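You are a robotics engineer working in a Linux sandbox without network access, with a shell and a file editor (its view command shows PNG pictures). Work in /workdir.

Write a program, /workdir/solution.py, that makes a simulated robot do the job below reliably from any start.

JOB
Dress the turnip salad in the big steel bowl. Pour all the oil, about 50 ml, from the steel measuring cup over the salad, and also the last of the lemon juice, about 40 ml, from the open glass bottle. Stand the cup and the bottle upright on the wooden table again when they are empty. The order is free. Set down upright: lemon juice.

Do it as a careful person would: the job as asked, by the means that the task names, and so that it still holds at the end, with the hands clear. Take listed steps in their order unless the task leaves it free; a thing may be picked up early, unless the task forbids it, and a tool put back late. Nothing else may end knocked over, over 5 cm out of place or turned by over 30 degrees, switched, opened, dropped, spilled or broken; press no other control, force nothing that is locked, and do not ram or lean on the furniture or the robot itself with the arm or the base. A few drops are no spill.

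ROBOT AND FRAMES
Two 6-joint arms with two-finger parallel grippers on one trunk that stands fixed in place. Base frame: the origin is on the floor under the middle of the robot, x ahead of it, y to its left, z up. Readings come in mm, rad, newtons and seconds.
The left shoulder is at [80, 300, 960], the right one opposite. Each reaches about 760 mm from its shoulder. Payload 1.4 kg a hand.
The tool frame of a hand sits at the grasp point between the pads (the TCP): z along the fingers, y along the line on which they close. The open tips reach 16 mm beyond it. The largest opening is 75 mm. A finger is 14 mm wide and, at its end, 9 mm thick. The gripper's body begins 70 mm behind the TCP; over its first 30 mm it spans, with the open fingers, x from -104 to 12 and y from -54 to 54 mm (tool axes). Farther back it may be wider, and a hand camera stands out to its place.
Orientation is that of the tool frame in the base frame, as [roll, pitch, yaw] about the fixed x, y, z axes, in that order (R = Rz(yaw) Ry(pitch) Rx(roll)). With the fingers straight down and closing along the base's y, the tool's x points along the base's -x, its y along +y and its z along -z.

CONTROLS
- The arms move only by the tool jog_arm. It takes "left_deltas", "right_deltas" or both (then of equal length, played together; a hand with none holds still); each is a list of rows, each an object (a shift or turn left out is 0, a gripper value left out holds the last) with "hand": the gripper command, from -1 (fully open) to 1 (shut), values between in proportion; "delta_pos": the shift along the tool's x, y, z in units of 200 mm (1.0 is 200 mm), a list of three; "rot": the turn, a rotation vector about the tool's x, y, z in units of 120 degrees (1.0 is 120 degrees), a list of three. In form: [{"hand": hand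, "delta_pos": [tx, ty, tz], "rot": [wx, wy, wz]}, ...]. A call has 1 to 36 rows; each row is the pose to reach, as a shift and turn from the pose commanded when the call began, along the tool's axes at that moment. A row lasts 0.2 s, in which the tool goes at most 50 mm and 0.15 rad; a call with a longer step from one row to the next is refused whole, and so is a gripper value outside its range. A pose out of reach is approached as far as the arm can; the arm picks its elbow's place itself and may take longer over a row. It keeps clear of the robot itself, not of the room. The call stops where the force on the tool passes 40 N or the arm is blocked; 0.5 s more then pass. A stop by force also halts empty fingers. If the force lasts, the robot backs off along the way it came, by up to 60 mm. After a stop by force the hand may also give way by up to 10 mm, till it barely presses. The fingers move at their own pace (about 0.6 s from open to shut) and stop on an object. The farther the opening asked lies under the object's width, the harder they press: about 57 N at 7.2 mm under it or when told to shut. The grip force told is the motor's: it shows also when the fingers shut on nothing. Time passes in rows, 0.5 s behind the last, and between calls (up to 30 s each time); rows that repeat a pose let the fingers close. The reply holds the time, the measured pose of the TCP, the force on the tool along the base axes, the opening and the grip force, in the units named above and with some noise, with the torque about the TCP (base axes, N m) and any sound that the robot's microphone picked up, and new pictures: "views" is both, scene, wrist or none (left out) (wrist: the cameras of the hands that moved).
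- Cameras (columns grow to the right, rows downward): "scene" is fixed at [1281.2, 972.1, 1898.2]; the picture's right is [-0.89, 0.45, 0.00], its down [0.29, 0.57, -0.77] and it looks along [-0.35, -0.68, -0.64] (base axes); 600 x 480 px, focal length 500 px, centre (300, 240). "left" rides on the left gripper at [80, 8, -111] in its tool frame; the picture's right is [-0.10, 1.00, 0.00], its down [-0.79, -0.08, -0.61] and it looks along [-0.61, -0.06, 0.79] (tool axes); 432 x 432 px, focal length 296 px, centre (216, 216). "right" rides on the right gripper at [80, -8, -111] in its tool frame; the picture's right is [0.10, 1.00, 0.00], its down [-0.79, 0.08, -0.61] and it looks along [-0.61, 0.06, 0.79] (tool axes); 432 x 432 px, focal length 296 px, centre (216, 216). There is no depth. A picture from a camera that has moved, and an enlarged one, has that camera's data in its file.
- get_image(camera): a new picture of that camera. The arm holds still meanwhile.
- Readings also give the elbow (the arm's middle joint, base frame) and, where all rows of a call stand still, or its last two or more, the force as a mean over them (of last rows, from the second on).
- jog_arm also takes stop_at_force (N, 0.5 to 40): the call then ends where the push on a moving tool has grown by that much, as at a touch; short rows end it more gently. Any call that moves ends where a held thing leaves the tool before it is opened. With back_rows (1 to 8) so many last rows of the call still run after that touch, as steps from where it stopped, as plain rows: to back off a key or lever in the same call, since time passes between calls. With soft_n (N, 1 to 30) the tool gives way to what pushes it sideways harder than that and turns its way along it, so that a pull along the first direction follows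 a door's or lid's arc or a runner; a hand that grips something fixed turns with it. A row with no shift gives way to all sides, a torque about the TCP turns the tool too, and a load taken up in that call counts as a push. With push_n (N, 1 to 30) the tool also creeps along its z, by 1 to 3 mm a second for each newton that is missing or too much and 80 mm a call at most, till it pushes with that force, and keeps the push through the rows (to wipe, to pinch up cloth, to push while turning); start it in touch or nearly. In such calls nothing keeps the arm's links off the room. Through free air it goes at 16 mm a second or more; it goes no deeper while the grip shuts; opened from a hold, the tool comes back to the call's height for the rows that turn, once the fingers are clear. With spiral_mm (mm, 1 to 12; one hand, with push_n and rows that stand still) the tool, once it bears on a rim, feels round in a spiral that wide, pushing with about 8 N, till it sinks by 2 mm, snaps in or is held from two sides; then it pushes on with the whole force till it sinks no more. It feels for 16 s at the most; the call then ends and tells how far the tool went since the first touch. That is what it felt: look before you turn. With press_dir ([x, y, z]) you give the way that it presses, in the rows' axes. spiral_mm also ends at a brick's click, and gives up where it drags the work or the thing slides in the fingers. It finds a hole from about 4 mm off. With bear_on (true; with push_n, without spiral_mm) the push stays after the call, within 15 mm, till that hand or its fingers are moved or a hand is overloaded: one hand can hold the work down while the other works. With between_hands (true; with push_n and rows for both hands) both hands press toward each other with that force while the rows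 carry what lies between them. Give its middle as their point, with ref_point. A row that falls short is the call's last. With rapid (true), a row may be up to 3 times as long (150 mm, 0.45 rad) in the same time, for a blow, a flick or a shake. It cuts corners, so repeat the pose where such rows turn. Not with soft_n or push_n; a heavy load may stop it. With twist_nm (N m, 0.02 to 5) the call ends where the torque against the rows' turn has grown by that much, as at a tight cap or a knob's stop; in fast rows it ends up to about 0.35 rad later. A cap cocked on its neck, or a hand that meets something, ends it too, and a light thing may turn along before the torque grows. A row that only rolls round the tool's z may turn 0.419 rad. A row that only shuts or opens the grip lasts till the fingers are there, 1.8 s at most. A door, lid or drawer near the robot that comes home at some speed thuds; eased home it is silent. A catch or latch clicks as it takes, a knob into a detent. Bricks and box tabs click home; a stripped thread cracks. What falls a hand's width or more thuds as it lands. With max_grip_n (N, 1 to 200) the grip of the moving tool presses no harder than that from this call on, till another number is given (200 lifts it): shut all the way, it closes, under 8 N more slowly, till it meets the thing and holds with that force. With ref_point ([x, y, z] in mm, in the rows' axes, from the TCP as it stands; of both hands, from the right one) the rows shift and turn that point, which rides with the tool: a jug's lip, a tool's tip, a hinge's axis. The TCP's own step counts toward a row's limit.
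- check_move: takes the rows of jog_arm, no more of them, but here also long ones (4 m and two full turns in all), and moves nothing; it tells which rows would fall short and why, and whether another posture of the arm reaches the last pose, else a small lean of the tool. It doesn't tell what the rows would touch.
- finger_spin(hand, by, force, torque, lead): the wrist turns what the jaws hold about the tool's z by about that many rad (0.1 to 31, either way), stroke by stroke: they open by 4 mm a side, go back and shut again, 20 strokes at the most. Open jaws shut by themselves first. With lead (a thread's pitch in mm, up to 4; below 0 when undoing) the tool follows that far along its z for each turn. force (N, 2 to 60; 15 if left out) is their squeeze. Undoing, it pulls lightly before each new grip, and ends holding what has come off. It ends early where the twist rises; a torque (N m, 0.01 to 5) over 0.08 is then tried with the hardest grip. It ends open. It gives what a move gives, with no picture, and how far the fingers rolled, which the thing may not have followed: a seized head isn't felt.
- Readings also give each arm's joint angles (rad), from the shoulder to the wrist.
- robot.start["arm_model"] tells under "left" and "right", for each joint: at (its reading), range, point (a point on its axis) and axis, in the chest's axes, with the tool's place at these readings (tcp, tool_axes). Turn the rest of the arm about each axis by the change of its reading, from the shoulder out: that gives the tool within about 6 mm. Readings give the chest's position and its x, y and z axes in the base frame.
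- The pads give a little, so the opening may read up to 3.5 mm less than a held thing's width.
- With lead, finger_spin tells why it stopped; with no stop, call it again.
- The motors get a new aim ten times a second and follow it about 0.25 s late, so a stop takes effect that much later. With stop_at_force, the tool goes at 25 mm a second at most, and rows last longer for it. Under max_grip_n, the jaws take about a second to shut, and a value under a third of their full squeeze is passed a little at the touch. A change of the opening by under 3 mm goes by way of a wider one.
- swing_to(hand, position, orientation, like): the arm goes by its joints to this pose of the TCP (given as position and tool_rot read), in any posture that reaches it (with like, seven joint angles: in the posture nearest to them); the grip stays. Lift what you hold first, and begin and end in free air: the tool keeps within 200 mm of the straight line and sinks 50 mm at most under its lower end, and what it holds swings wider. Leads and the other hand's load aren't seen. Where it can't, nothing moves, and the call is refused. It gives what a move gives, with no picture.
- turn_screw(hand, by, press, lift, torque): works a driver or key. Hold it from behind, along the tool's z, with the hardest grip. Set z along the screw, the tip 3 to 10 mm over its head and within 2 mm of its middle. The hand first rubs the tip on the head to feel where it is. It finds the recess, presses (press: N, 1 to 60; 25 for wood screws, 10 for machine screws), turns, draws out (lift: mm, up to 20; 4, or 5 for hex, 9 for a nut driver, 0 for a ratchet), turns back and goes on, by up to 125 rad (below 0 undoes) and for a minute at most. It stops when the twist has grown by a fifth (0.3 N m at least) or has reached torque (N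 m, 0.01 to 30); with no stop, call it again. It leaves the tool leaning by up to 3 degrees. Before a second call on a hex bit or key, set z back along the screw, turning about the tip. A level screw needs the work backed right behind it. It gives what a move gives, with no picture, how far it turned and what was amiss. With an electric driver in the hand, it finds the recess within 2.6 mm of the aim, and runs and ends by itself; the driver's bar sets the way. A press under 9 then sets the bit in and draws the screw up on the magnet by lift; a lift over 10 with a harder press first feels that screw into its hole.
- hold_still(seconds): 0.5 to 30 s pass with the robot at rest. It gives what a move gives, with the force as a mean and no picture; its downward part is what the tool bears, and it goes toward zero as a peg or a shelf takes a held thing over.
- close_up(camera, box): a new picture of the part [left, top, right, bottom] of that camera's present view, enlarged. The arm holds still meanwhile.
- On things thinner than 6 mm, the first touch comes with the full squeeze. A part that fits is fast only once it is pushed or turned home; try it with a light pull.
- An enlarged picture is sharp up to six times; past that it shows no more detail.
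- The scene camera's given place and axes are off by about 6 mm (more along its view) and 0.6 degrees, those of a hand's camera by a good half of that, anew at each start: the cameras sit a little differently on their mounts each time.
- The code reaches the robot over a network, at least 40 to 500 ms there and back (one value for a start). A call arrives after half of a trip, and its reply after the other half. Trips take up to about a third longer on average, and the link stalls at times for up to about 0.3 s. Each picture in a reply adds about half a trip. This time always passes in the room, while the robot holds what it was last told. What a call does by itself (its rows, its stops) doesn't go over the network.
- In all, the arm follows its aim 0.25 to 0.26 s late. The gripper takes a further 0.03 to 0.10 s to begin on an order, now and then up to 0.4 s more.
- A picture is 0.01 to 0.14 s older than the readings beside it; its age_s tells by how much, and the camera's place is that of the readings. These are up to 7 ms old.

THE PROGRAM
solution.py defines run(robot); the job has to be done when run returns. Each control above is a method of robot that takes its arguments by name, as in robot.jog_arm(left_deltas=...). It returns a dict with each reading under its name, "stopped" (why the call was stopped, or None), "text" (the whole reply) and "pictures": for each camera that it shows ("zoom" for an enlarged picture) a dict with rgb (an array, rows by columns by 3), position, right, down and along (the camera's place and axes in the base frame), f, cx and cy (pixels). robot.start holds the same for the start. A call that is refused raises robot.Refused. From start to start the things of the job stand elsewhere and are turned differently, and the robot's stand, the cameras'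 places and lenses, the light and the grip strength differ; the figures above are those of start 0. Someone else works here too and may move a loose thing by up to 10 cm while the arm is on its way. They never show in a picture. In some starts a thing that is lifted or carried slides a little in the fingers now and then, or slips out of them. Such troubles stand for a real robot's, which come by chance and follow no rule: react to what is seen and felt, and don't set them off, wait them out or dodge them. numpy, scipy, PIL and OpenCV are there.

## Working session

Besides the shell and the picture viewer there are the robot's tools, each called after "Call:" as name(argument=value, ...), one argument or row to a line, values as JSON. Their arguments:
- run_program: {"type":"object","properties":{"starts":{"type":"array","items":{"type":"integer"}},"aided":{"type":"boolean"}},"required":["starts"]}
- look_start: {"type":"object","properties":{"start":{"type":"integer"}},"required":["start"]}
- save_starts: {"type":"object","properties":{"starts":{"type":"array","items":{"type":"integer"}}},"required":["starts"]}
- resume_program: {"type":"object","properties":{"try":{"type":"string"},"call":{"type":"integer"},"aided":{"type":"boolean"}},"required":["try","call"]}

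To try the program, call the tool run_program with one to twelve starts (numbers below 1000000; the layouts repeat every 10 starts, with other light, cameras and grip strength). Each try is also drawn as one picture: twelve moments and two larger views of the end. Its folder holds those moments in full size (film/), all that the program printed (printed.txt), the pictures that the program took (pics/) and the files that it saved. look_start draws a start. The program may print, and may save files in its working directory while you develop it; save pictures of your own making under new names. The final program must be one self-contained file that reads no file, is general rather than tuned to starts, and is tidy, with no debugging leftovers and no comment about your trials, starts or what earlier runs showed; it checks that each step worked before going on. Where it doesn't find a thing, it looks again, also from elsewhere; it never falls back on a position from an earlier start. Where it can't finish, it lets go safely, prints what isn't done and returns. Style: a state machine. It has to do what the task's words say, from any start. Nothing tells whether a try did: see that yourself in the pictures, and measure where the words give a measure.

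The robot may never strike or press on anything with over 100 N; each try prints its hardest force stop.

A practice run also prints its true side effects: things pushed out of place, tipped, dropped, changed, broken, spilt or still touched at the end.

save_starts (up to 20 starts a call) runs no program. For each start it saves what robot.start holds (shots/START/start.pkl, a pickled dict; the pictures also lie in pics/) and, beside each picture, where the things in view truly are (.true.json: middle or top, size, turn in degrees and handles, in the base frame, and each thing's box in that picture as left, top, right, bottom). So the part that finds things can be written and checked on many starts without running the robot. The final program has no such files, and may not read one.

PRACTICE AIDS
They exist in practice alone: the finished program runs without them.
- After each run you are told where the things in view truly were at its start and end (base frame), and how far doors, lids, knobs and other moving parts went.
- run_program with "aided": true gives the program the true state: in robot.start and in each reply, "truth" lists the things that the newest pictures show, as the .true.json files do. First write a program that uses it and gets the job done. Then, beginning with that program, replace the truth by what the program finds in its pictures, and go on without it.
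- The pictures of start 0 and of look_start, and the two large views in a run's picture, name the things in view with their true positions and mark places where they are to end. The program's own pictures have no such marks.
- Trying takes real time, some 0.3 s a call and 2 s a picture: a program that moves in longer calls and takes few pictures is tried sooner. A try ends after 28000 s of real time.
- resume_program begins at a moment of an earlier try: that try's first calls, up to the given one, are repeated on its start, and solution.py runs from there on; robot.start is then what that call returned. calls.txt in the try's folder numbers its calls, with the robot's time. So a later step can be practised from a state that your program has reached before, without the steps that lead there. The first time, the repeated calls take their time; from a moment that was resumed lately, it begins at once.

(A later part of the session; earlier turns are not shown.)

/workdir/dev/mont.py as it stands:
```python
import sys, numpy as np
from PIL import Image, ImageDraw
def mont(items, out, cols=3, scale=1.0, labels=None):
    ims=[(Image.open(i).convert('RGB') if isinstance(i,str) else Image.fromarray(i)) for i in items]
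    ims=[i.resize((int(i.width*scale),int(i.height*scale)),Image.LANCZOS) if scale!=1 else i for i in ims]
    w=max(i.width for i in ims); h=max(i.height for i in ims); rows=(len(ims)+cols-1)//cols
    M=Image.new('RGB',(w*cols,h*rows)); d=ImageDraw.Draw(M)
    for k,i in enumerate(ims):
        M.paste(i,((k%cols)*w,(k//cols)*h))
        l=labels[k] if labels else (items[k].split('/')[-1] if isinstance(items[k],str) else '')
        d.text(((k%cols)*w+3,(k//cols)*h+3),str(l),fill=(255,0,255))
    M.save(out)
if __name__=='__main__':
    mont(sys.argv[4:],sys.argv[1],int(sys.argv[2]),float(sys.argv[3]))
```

Call:
run_program(
  starts=[9],
  aided=true,
)

```text
start 9: the program ran to its end; ended at 119 s after 84 calls; force stops 0; side effects: none; picture: runs/005_start9/film.png
truly, at the start (base frame, mm): measuring cup middle [540.0, 248.0, 916.0], turned -38.0 degrees; steel salad bowl middle [532.0, -11.0, 953.0], turned -84.0 degrees; prep table top [896.0, 58.0, 890.0], turned 90.0 degrees; lemon juice bottle middle [531.0, -205.0, 984.0], turned -38.0 degrees; small glass prep bowl middle [703.0, 370.0, 913.0], turned 90.0 degrees; lemon juice bottle cap middle [720.0, -330.0, 901.0], turned 90.0 degrees; small glass prep bowl middle [714.0, 473.0, 913.0], turned 130.0 degrees
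truly, at the end (base frame, mm): measuring cup middle [553.0, 240.0, 916.0], turned -42.0 degrees; steel salad bowl middle [532.0, -11.0, 953.0], turned -84.0 degrees; prep table top [896.0, 58.0, 890.0], turned 90.0 degrees; lemon juice bottle middle [549.0, -201.0, 984.0], turned -34.0 degrees
 true-read [ 8.3 -8.7 -5. ] {'yaw': -65.0}
34 over t 52.9 lag [-0.8  1.2  5.7] w 16.2 F [0.0, -0.4, 1.9] tilt read 0 true 8 true-read [12.4 -6.  -3.1] {'yaw': -41.0}
36 down t 55.1 lag [ 3.6 -1.  13.8] w 16.1 F [1.3, -0.1, 3.9] tilt read 1 true 3 true-read [ 9.6 -5.5 -0.5] {'yaw': -40.0}
38 open t 57.0 lag [ 1.8 -0.7 10.1] w 55.4 F [-0.2, -0.5, 2.2] tilt read 1 true 0 true-read [11.5 -6.8  0.1] {'yaw': -42.0}
41 away t 58.8 lag [-1.3 -0.8 -3.2] w 55.4 F [-4.0, -0.4, -1.8] tilt read 1 true 0 true-read [ 15.1  -6.8 -32.2] {'yaw': -42.0}
moved? [0. 0. 0.]
53 at t 74.2 lag [1.9 1.1 6.7] w 75.1 F [1.0, 0.3, 1.3] tilt read 0 true 0 true-read [ 0.2 -0.3  1. ] {'yaw': -38.0}
56 shut t 76.1 lag [1.7 1.3 6.5] w 58.2 F [0.4, -0.2, 0.5] tilt read 0 true 0 true-read [ 0.4 -0.5  1.2] {'yaw': -38.0}
58 lift t 78.0 lag [ -7.2  -0.9 -26.1] w 58.2 F [0.0, -0.1, -4.5] tilt read 5 true 5 true-read [-0.2 -0.4 -0.4] {'yaw': -38.0}
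60 carried t 82.5 lag [ -2.5  -2.6 -20.7] w 57.7 F [0.3, 0.5, -3.7] tilt read 5 true 5 true-read [-0.5 -0.7  0.6] {'yaw': -38.0}
bowl moved? [0. 0. 0.]
62 tip t 87.6 lag [ -3.7  -4.6 -14.5] w 57.4 F [-8.5, -4.1, -7.6] tilt read 75 true 70 true-read [ 2.2 -0.4 -8. ] {'yaw': -39.0}
64 tip t 90.0 lag [ -1.8  -3.8 -13.8] w 57.4 F [-11.3, -4.3, -5.9] tilt read 96 true 91 true-read [  4.    0.1 -10.4] {'yaw': -154.0}
66 tip t 91.8 lag [ -1.3  -2.  -13. ] w 57.4 F [-6.4, -2.5, -4.6] tilt read 105 true 100 true-read [  2.7   0.2 -11. ] {'yaw': 170.0}
68 tip t 93.7 lag [ -0.1  -1.6 -11. ] w 57.1 F [-5.6, -1.6, -3.4] tilt read 116 true 111 true-read [  2.9   1.5 -11.6] {'yaw': 161.0}
70 tip t 95.9 lag [  1.1   0.2 -11.5] w 57.1 F [3.6, 0.9, -1.0] tilt read 131 true 124 true-read [  2.5   3.5 -12.3] {'yaw': 156.0}
72 drained t 95.9 lag [  1.1   0.2 -11.5] w 57.1 F [3.6, 0.9, -1.0] tilt read 131 true 124 true-read [  2.5   2.5 -12.3] {'yaw': 156.0}
74 back t 105.3 lag [ -2.8  -1.3 -16.5] w 57.1 F [1.3, 1.1, -2.3] tilt read 4 true 5 true-read [-0.2 -0.9 -7.6] {'yaw': -36.0}
76 over t 109.0 lag [-2.2 -0.1  2.5] w 57.1 F [-1.1, 0.6, 3.8] tilt read 2 true 3 true-read [  1.2   0.9 -13.9] {'yaw': -34.0}
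78 down t 111.2 lag [ 6.5  2.  26.8] w 57.1 F [-2.2, -0.1, 6.5] tilt read 3 true 7 true-read [  1.9   0.9 -12.9] {'yaw': -35.0}
80 open t 113.0 lag [ 4.9  1.5 12.2] w 75.3 F [0.8, 0.8, 2.7] tilt read 1 true 0 true-read [16.3  3.3 -0.5] {'yaw': -34.0}
83 away t 115.1 lag [2.5 0.7 1.3] w 75.3 F [2.9, 1.4, -0.3] tilt read 1 true 0 true-read [81.1 17.6  2.4] {'yaw': -34.0}
```

```bash
cd /workdir; head -18 runs/005_start9/printed.txt; cat > dev/show.py <<'EOF'
import sys,pickle,glob
sys.path.insert(0,'/workdir/dev')
from mont import mont
run=sys.argv[1]; log=pickle.load(open(glob.glob(f'/workdir/runs/{run}*/log.pkl')[0],'rb'))
cols=int(sys.argv[2]); sc=float(sys.argv[3]); ims=[];lab=[]
sel=sys.argv[4:]
idx=[]
for s in sel:
    if '-' in s: a,b=s.split('-'); idx+=range(int(a),min(int(b)+1,len(log)))
    else: idx.append(int(s))
for i in idx:
    for k,p in log[i][2].get('pictures',{}).items(): ims.append(p['rgb']); lab.append(f'{i} {k}')
mont(ims,'/workdir/v/a.png',cols,sc,lab)
EOF
python3 dev/show.py 005 6 0.52 9-42; cp v/a.png v/b.png;  python3 dev/show.py 005 6 0.52 49-84
```

```text
moved? [0. 0. 0.]
11 at t 15.7 lag [ 1.1 -0.4  5. ] w 54.8 F [-0.6, -0.6, 1.1] tilt read 0 true 0 true-read [-0.6  0.6  0.7] {'yaw': -38.0}
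14 shut t 17.8 lag [ 0.9 -0.3  4.8] w 17.1 F [-0.2, -0.1, 0.6] tilt read 0 true 0 true-read [0.7 0.6 0.9] {'yaw': -39.0}
16 lift t 19.7 lag [-2.3 -0.1 -6.4] w 17.1 F [-3.3, -0.4, -1.5] tilt read 2 true 2 true-read [0.3 1.3 0.5] {'yaw': -39.0}
18 carried t 25.6 lag [-1.7  2.3 -4.3] w 17.1 F [-9.8, 6.2, -8.8] tilt read 15 true 14 true-read [ 3.2  5.  -4.5] {'yaw': -63.0}
bowl moved? [0. 0. 0.]
20 tip t 28.8 lag [  2.6   1.4 -21.8] w 17.1 F [5.1, -1.8, -0.2] tilt read 42 true 42 true-read [  2.    3.4 -10.2] {'yaw': -88.0}
22 tip t 30.9 lag [  3.    0.3 -21.9] w 17.1 F [6.4, -4.0, 1.1] tilt read 58 true 57 true-read [  2.5   2.3 -12.2] {'yaw': -99.0}
24 tip t 33.3 lag [  3.4   1.4 -14.9] w 16.7 F [5.3, -3.4, 0.0] tilt read 78 true 79 true-read [  2.5  -7.2 -12.2] {'yaw': -111.0}
26 tip t 35.6 lag [ 2.6  1.3 -2.3] w 16.2 F [0.6, -0.4, 0.7] tilt read 100 true 99 true-read [  3.4  -9.3 -13.2] {'yaw': -114.0}
28 tip t 37.8 lag [ 1.8 -0.  -7.1] w 16.2 F [-2.8, 1.9, 0.7] tilt read 116 true 114 true-read [  4.2 -12.  -13.9] {'yaw': -111.0}
30 drained t 37.8 lag [ 1.8 -0.  -7.1] w 16.2 F [-2.8, 1.9, 0.7] tilt read 116 true 114 true-read [  4.2 -12.  -13.9] {'yaw': -111.0}
32 back t 48.1 lag [  0.5  -2.3 -14.2] w 16.2 F [5.6, -3.8, 1.2] tilt read 14 true 18 true-read [ 8.3 -8.7 -5. ] {'yaw': -65.0}
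34 over t 52.9 lag [-0.8  1.2  5.7] w 16.2 F [0.0, -0.4, 1.9] tilt read 0 true 8 true-read [12.4 -6.  -3.1] {'yaw': -41.0}
36 down t 55.1 lag [ 3.6 -1.  13.8] w 16.1 F [1.3, -0.1, 3.9] tilt read 1 true 3 true-read [ 9.6 -5.5 -0.5] {'yaw': -40.0}
38 open t 57.0 lag [ 1.8 -0.7 10.1] w 55.4 F [-0.2, -0.5, 2.2] tilt read 1 true 0 true-read [11.5 -6.8  0.1] {'yaw': -42.0}
41 away t 58.8 lag [-1.3 -0.8 -3.2] w 55.4 F [-4.0, -0.4, -1.8] tilt read 1 true 0 true-read [ 15.1  -6.8 -32.2] {'yaw': -42.0}
moved? [0. 0. 0.]
```

View /workdir/v/b.png

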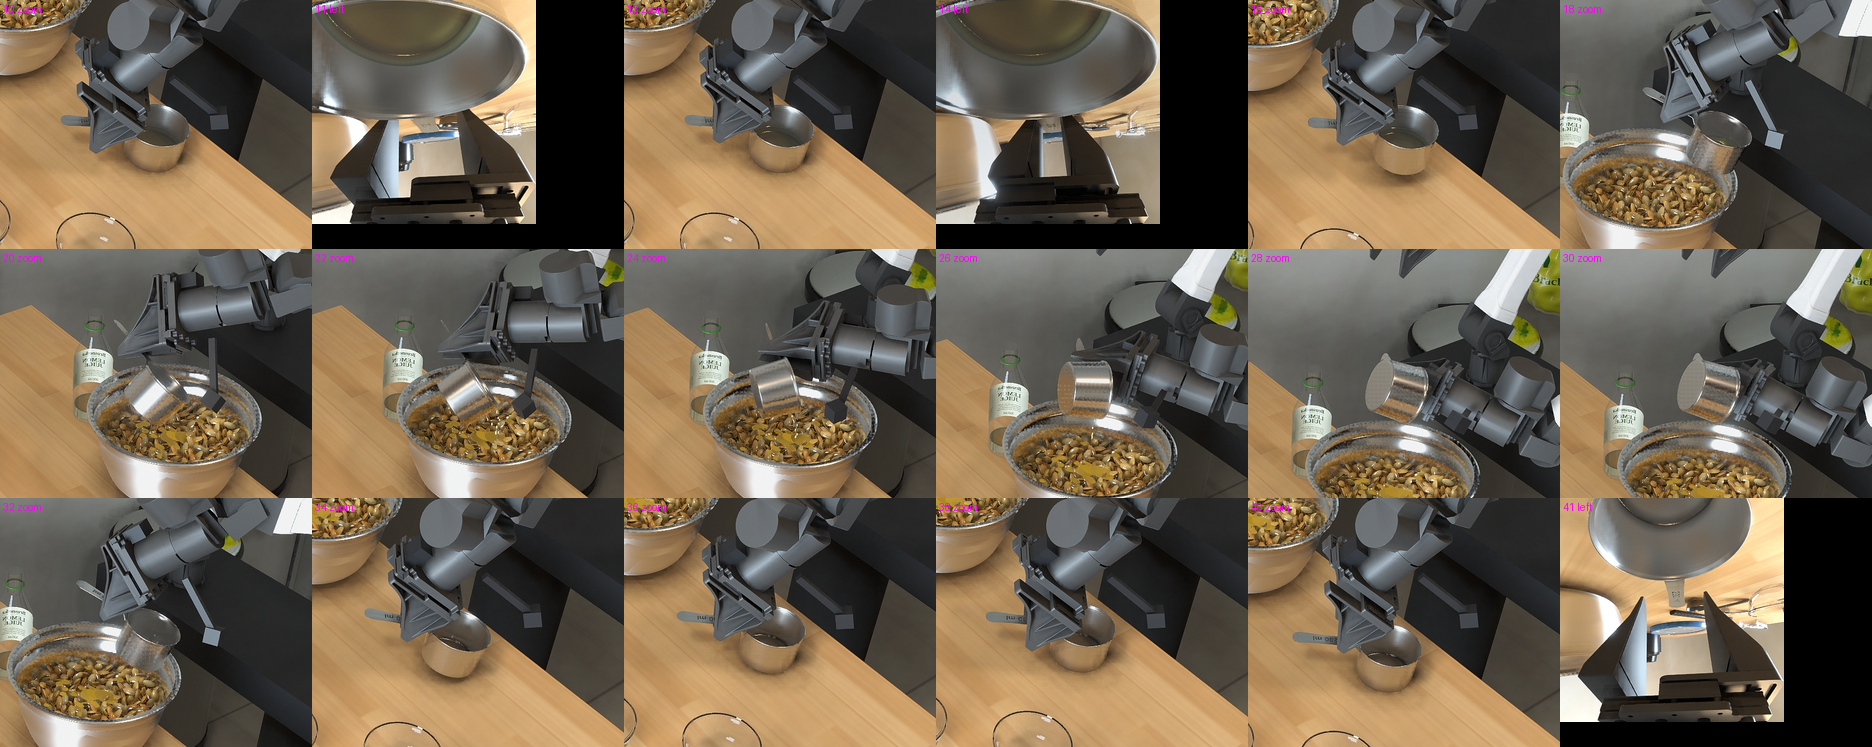

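View /workdir/v/a.png

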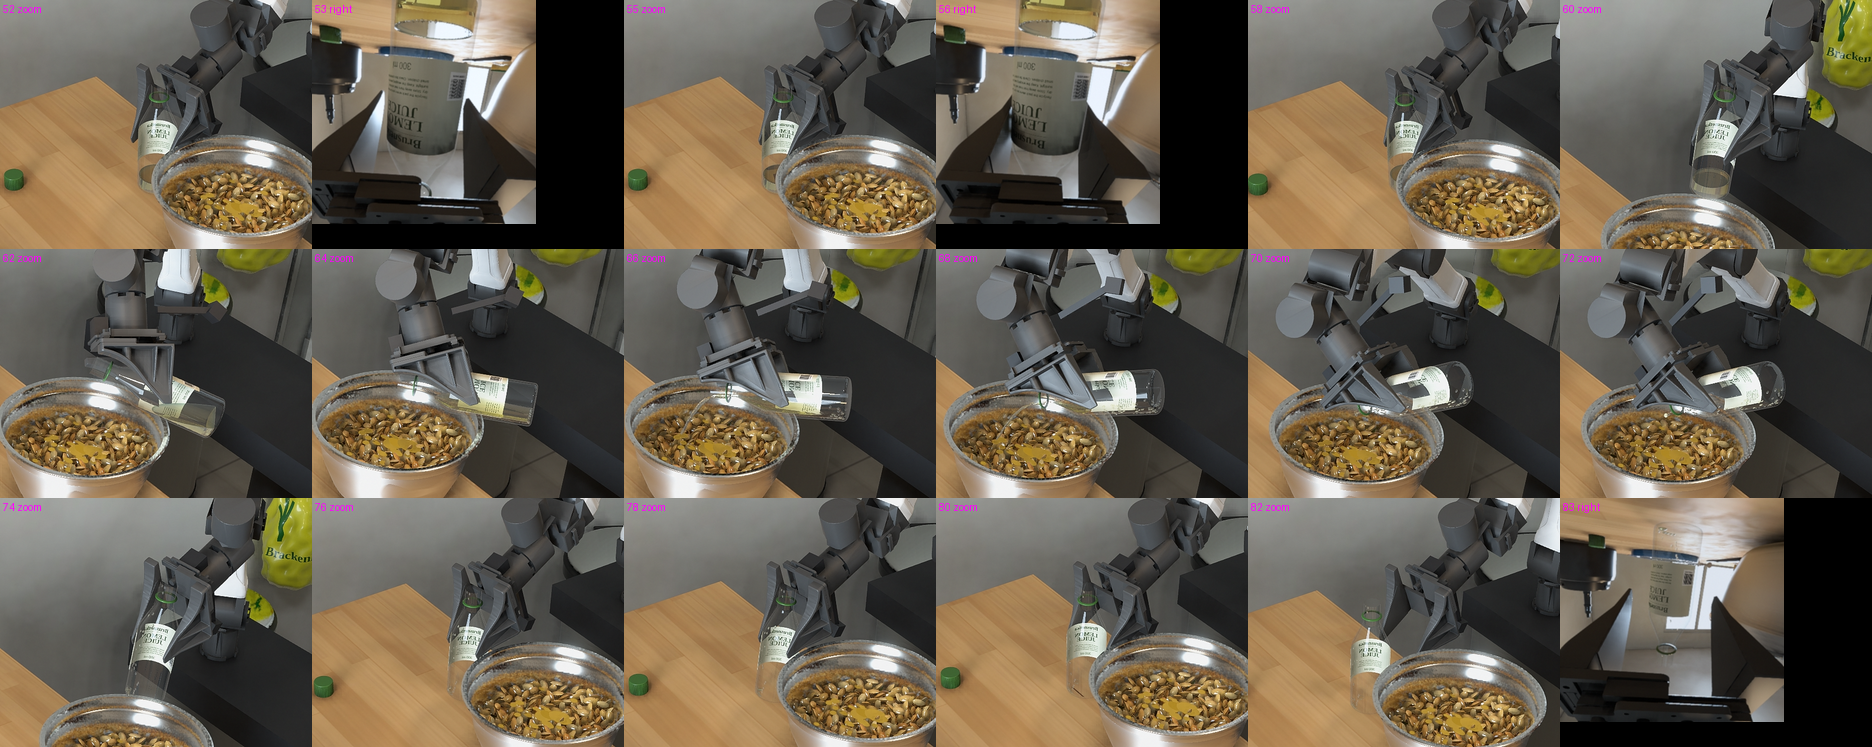

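```bash
cd /workdir
python3 dev/show.py 005 3 1 18 20 22 24 41 66
```

```text
(no output)
```

View /workdir/v/a.png

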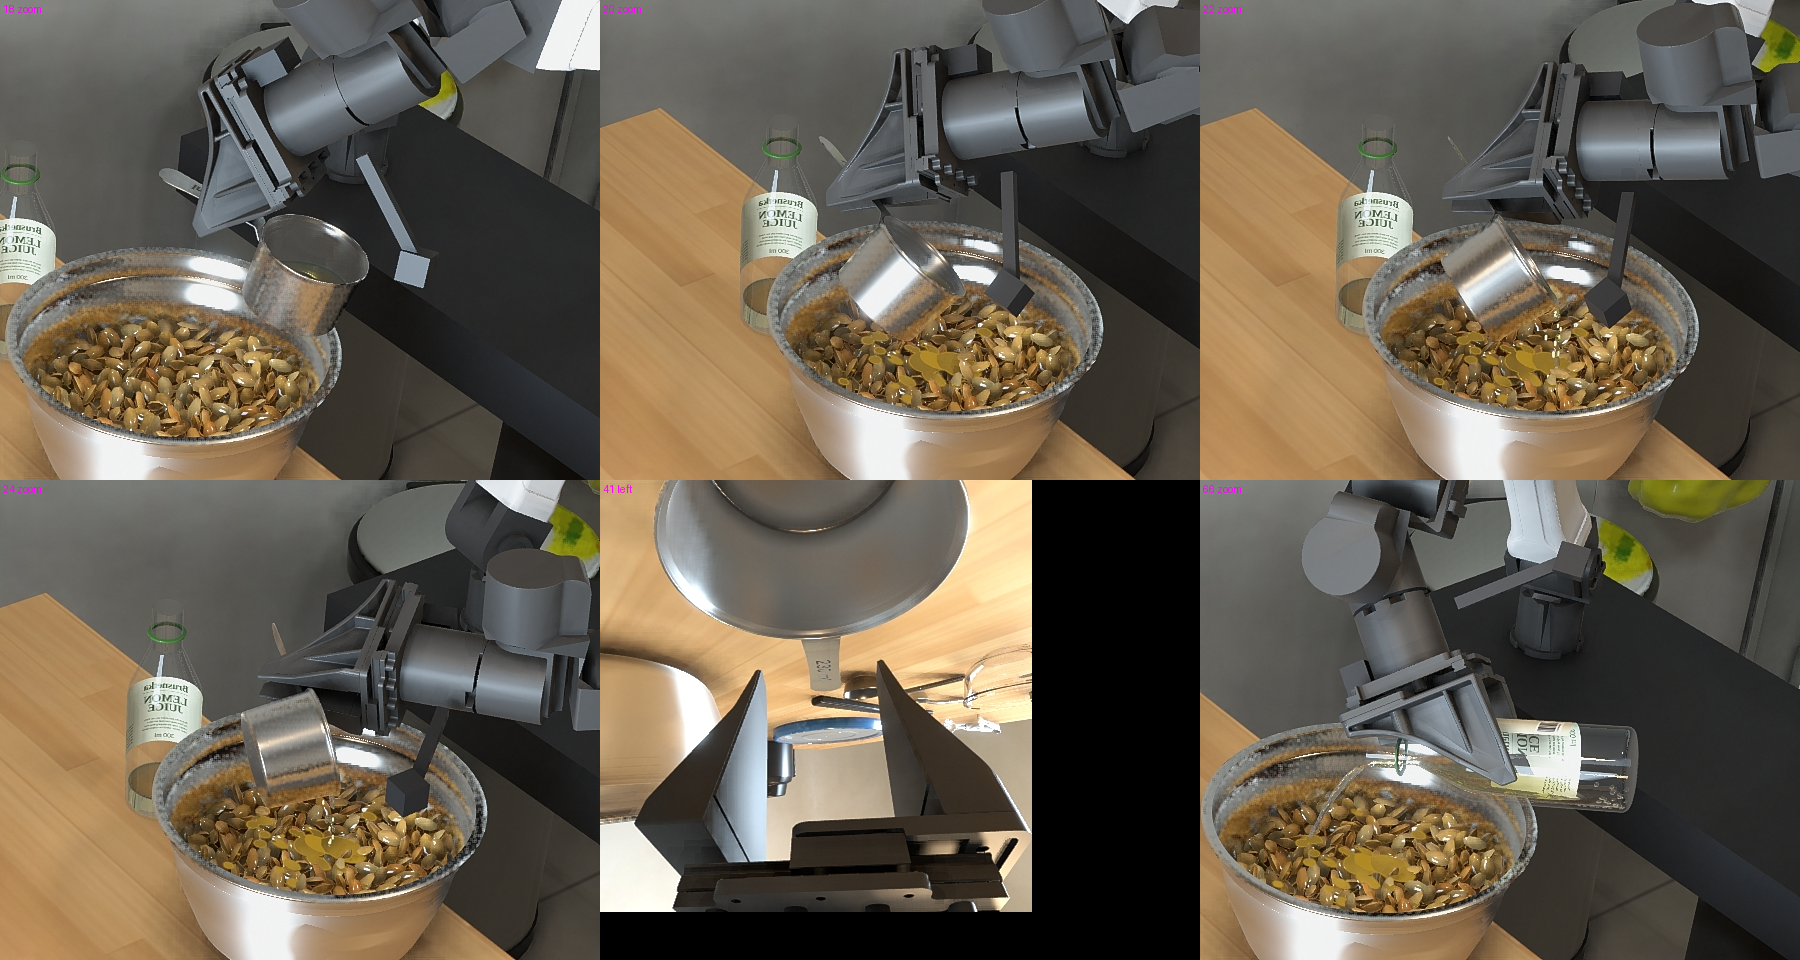

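```bash
cd /workdir
python3 - <<'EOF'
import sys,pickle,json,numpy as np,cv2
sys.path.insert(0,'dev')
from mont import mont
from scipy.spatial.transform import Rotation
np.set_printoptions(precision=1,suppress=True,linewidth=200)
ims={'left':[],'right':[]}
def proj(c,P):
    d=np.asarray(P,float)-c['position']; z=d@c['along']
    return np.stack([c['cx']+c['f']*(d@c['right'])/z,c['cy']+c['f']*(d@c['down'])/z],-1),z
a=np.linspace(0,2*np.pi,72)
circ=lambda c,r,z:np.c_[c[0]+r*np.cos(a),c[1]+r*np.sin(a),np.full(72,z)]
for s in range(20):
    d=pickle.load(open(f'shots/{s}/start.pkl','rb'))
    out=[]
    for side in ims:
        c=d['pictures'][side]; ims[side].append(c['rgb'])
        R=Rotation.from_euler('xyz',d[side+'_tool_rot']).as_matrix()
        out.append((R.T@(c['position']-d[side+'_position']),c['f']))
    c=d['pictures']['scene']; T={t['name']:t for t in json.load(open(f'shots/{s}/pics/000_scene.true.json'))['things']}
    b=T['steel salad bowl']; u,z=proj(c,np.r_[circ(b['centre'],122,1016),circ(b['centre'],60,890)])
    e=np.array(b['box'])-np.r_[u.min(0),u.max(0)]
    print(s,out[0],out[1],'bowl err mm',(e[0]+e[2])/2*z.mean()/c['f'],e[1]*z.mean()/c['f'])
for side in ims:
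    g=[cv2.GaussianBlur(cv2.cvtColor(i,cv2.COLOR_RGB2GRAY),(0,0),1) for i in ims[side]]
    E=np.zeros((432,432,3),np.uint8); rs=np.random.RandomState(0)
    for i in g: E[cv2.Canny(i,40,100)>0]=rs.randint(80,255,3)
    ims[side]=[np.uint8(np.mean(ims[side],0)),E]
mont(ims['left']+ims['right'],'v/a.png',4)
EOF
```

```text
0 (array([  80.2,    7.4, -111.5]), 296.1) (array([  79.7,   -8. , -111.1]), 296.1) bowl err mm -2.3413936797371755 17.510003897988696
1 (array([  80.6,    7.6, -111.8]), 296.1) (array([  81.4,   -8.6, -111.4]), 296.1) bowl err mm -6.122204421448495 2.688443998103614
2 (array([  79.9,    7.9, -111.5]), 296.1) (array([  79.8,   -7.3, -111.2]), 296.1) bowl err mm -26.274275308043883 29.499815449548024
3 (array([  79.8,    7.8, -111.7]), 296.1) (array([  80.3,   -6.6, -111.3]), 296.1) bowl err mm -5.647246313291951 -9.152323821292748
4 (array([  79.9,    8.2, -112. ]), 296.1) (array([  81.3,   -7.3, -111.3]), 296.1) bowl err mm -3.388105598438574 -25.217773938603525
5 (array([  80.5,    8.6, -111.8]), 296.1) (array([  81.2,   -7.4, -111.2]), 296.1) bowl err mm -11.610147509252718 -5.1332671227128674
6 (array([  79.7,    7.9, -111.9]), 296.1) (array([  80. ,   -6.6, -111.6]), 296.1) bowl err mm -17.098812166402286 -16.12368709223303
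7 (array([  80.3,    8.1, -111.8]), 296.1) (array([  80.2,   -7.4, -110.8]), 296.1) bowl err mm 3.939397326362839 6.843878951459784
8 (array([  80.2,    7.7, -111.4]), 296.1) (array([  79.8,   -7.2, -111.1]), 296.1) bowl err mm 2.5348920952716005 -0.23253462433241462
9 (array([  80.7,    7.9, -111.8]), 296.1) (array([  81.3,   -8.9, -111.3]), 296.1) bowl err mm -0.22600198427557533 20.25813236358034
10 (array([  80.4,    8.1, -111.8]), 296.1) (array([  81.1,   -7.3, -111.2]), 296.1) bowl err mm -14.062811939625323 7.760623278553315
11 (array([  80.8,    7.2, -111.6]), 296.1) (array([  79.9,   -8.5, -111.4]), 296.1) bowl err mm -2.0619531256835733 -9.654761318182596
12 (array([  81.1,    7.8, -111.9]), 296.1) (array([  80.9,   -8.7, -111.3]), 296.1) bowl err mm -6.386175645896515 6.4706897416808475
13 (array([  80.6,    8.2, -111.7]), 296.1) (array([  81. ,   -7.8, -111.2]), 296.1) bowl err mm -13.130999161893639 1.333340339513797
14 (array([  80.4,    8.2, -111.9]), 296.1) (array([  81.4,   -8.2, -111.1]), 296.1) bowl err mm 5.25683671701268 13.043391285352333
15 (array([  79.9,    8. , -112. ]), 296.1) (array([  80.6,   -6.3, -111.2]), 296.1) bowl err mm 14.904088808694858 0.48987012016667103
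16 (array([  80.4,    7.6, -111.7]), 296.1) (array([  79.8,   -7.4, -111.3]), 296.1) bowl err mm -4.676327130921029 -26.223516335248664
17 (array([  80.5,    7.7, -111.2]), 296.1) (array([  80.3,   -8.7, -111.1]), 296.1) bowl err mm -1.2125170933266065 22.778374374874623
18 (array([  80.7,    8. , -111.5]), 296.1) (array([  81.1,   -8.8, -111.7]), 296.1) bowl err mm 6.536552457892691 17.090785505136967
19 (array([  81.1,    8.1, -111.5]), 296.1) (array([  80.6,   -8.7, -111.2]), 296.1) bowl err mm -10.970459027832955 -4.63213086793728
```

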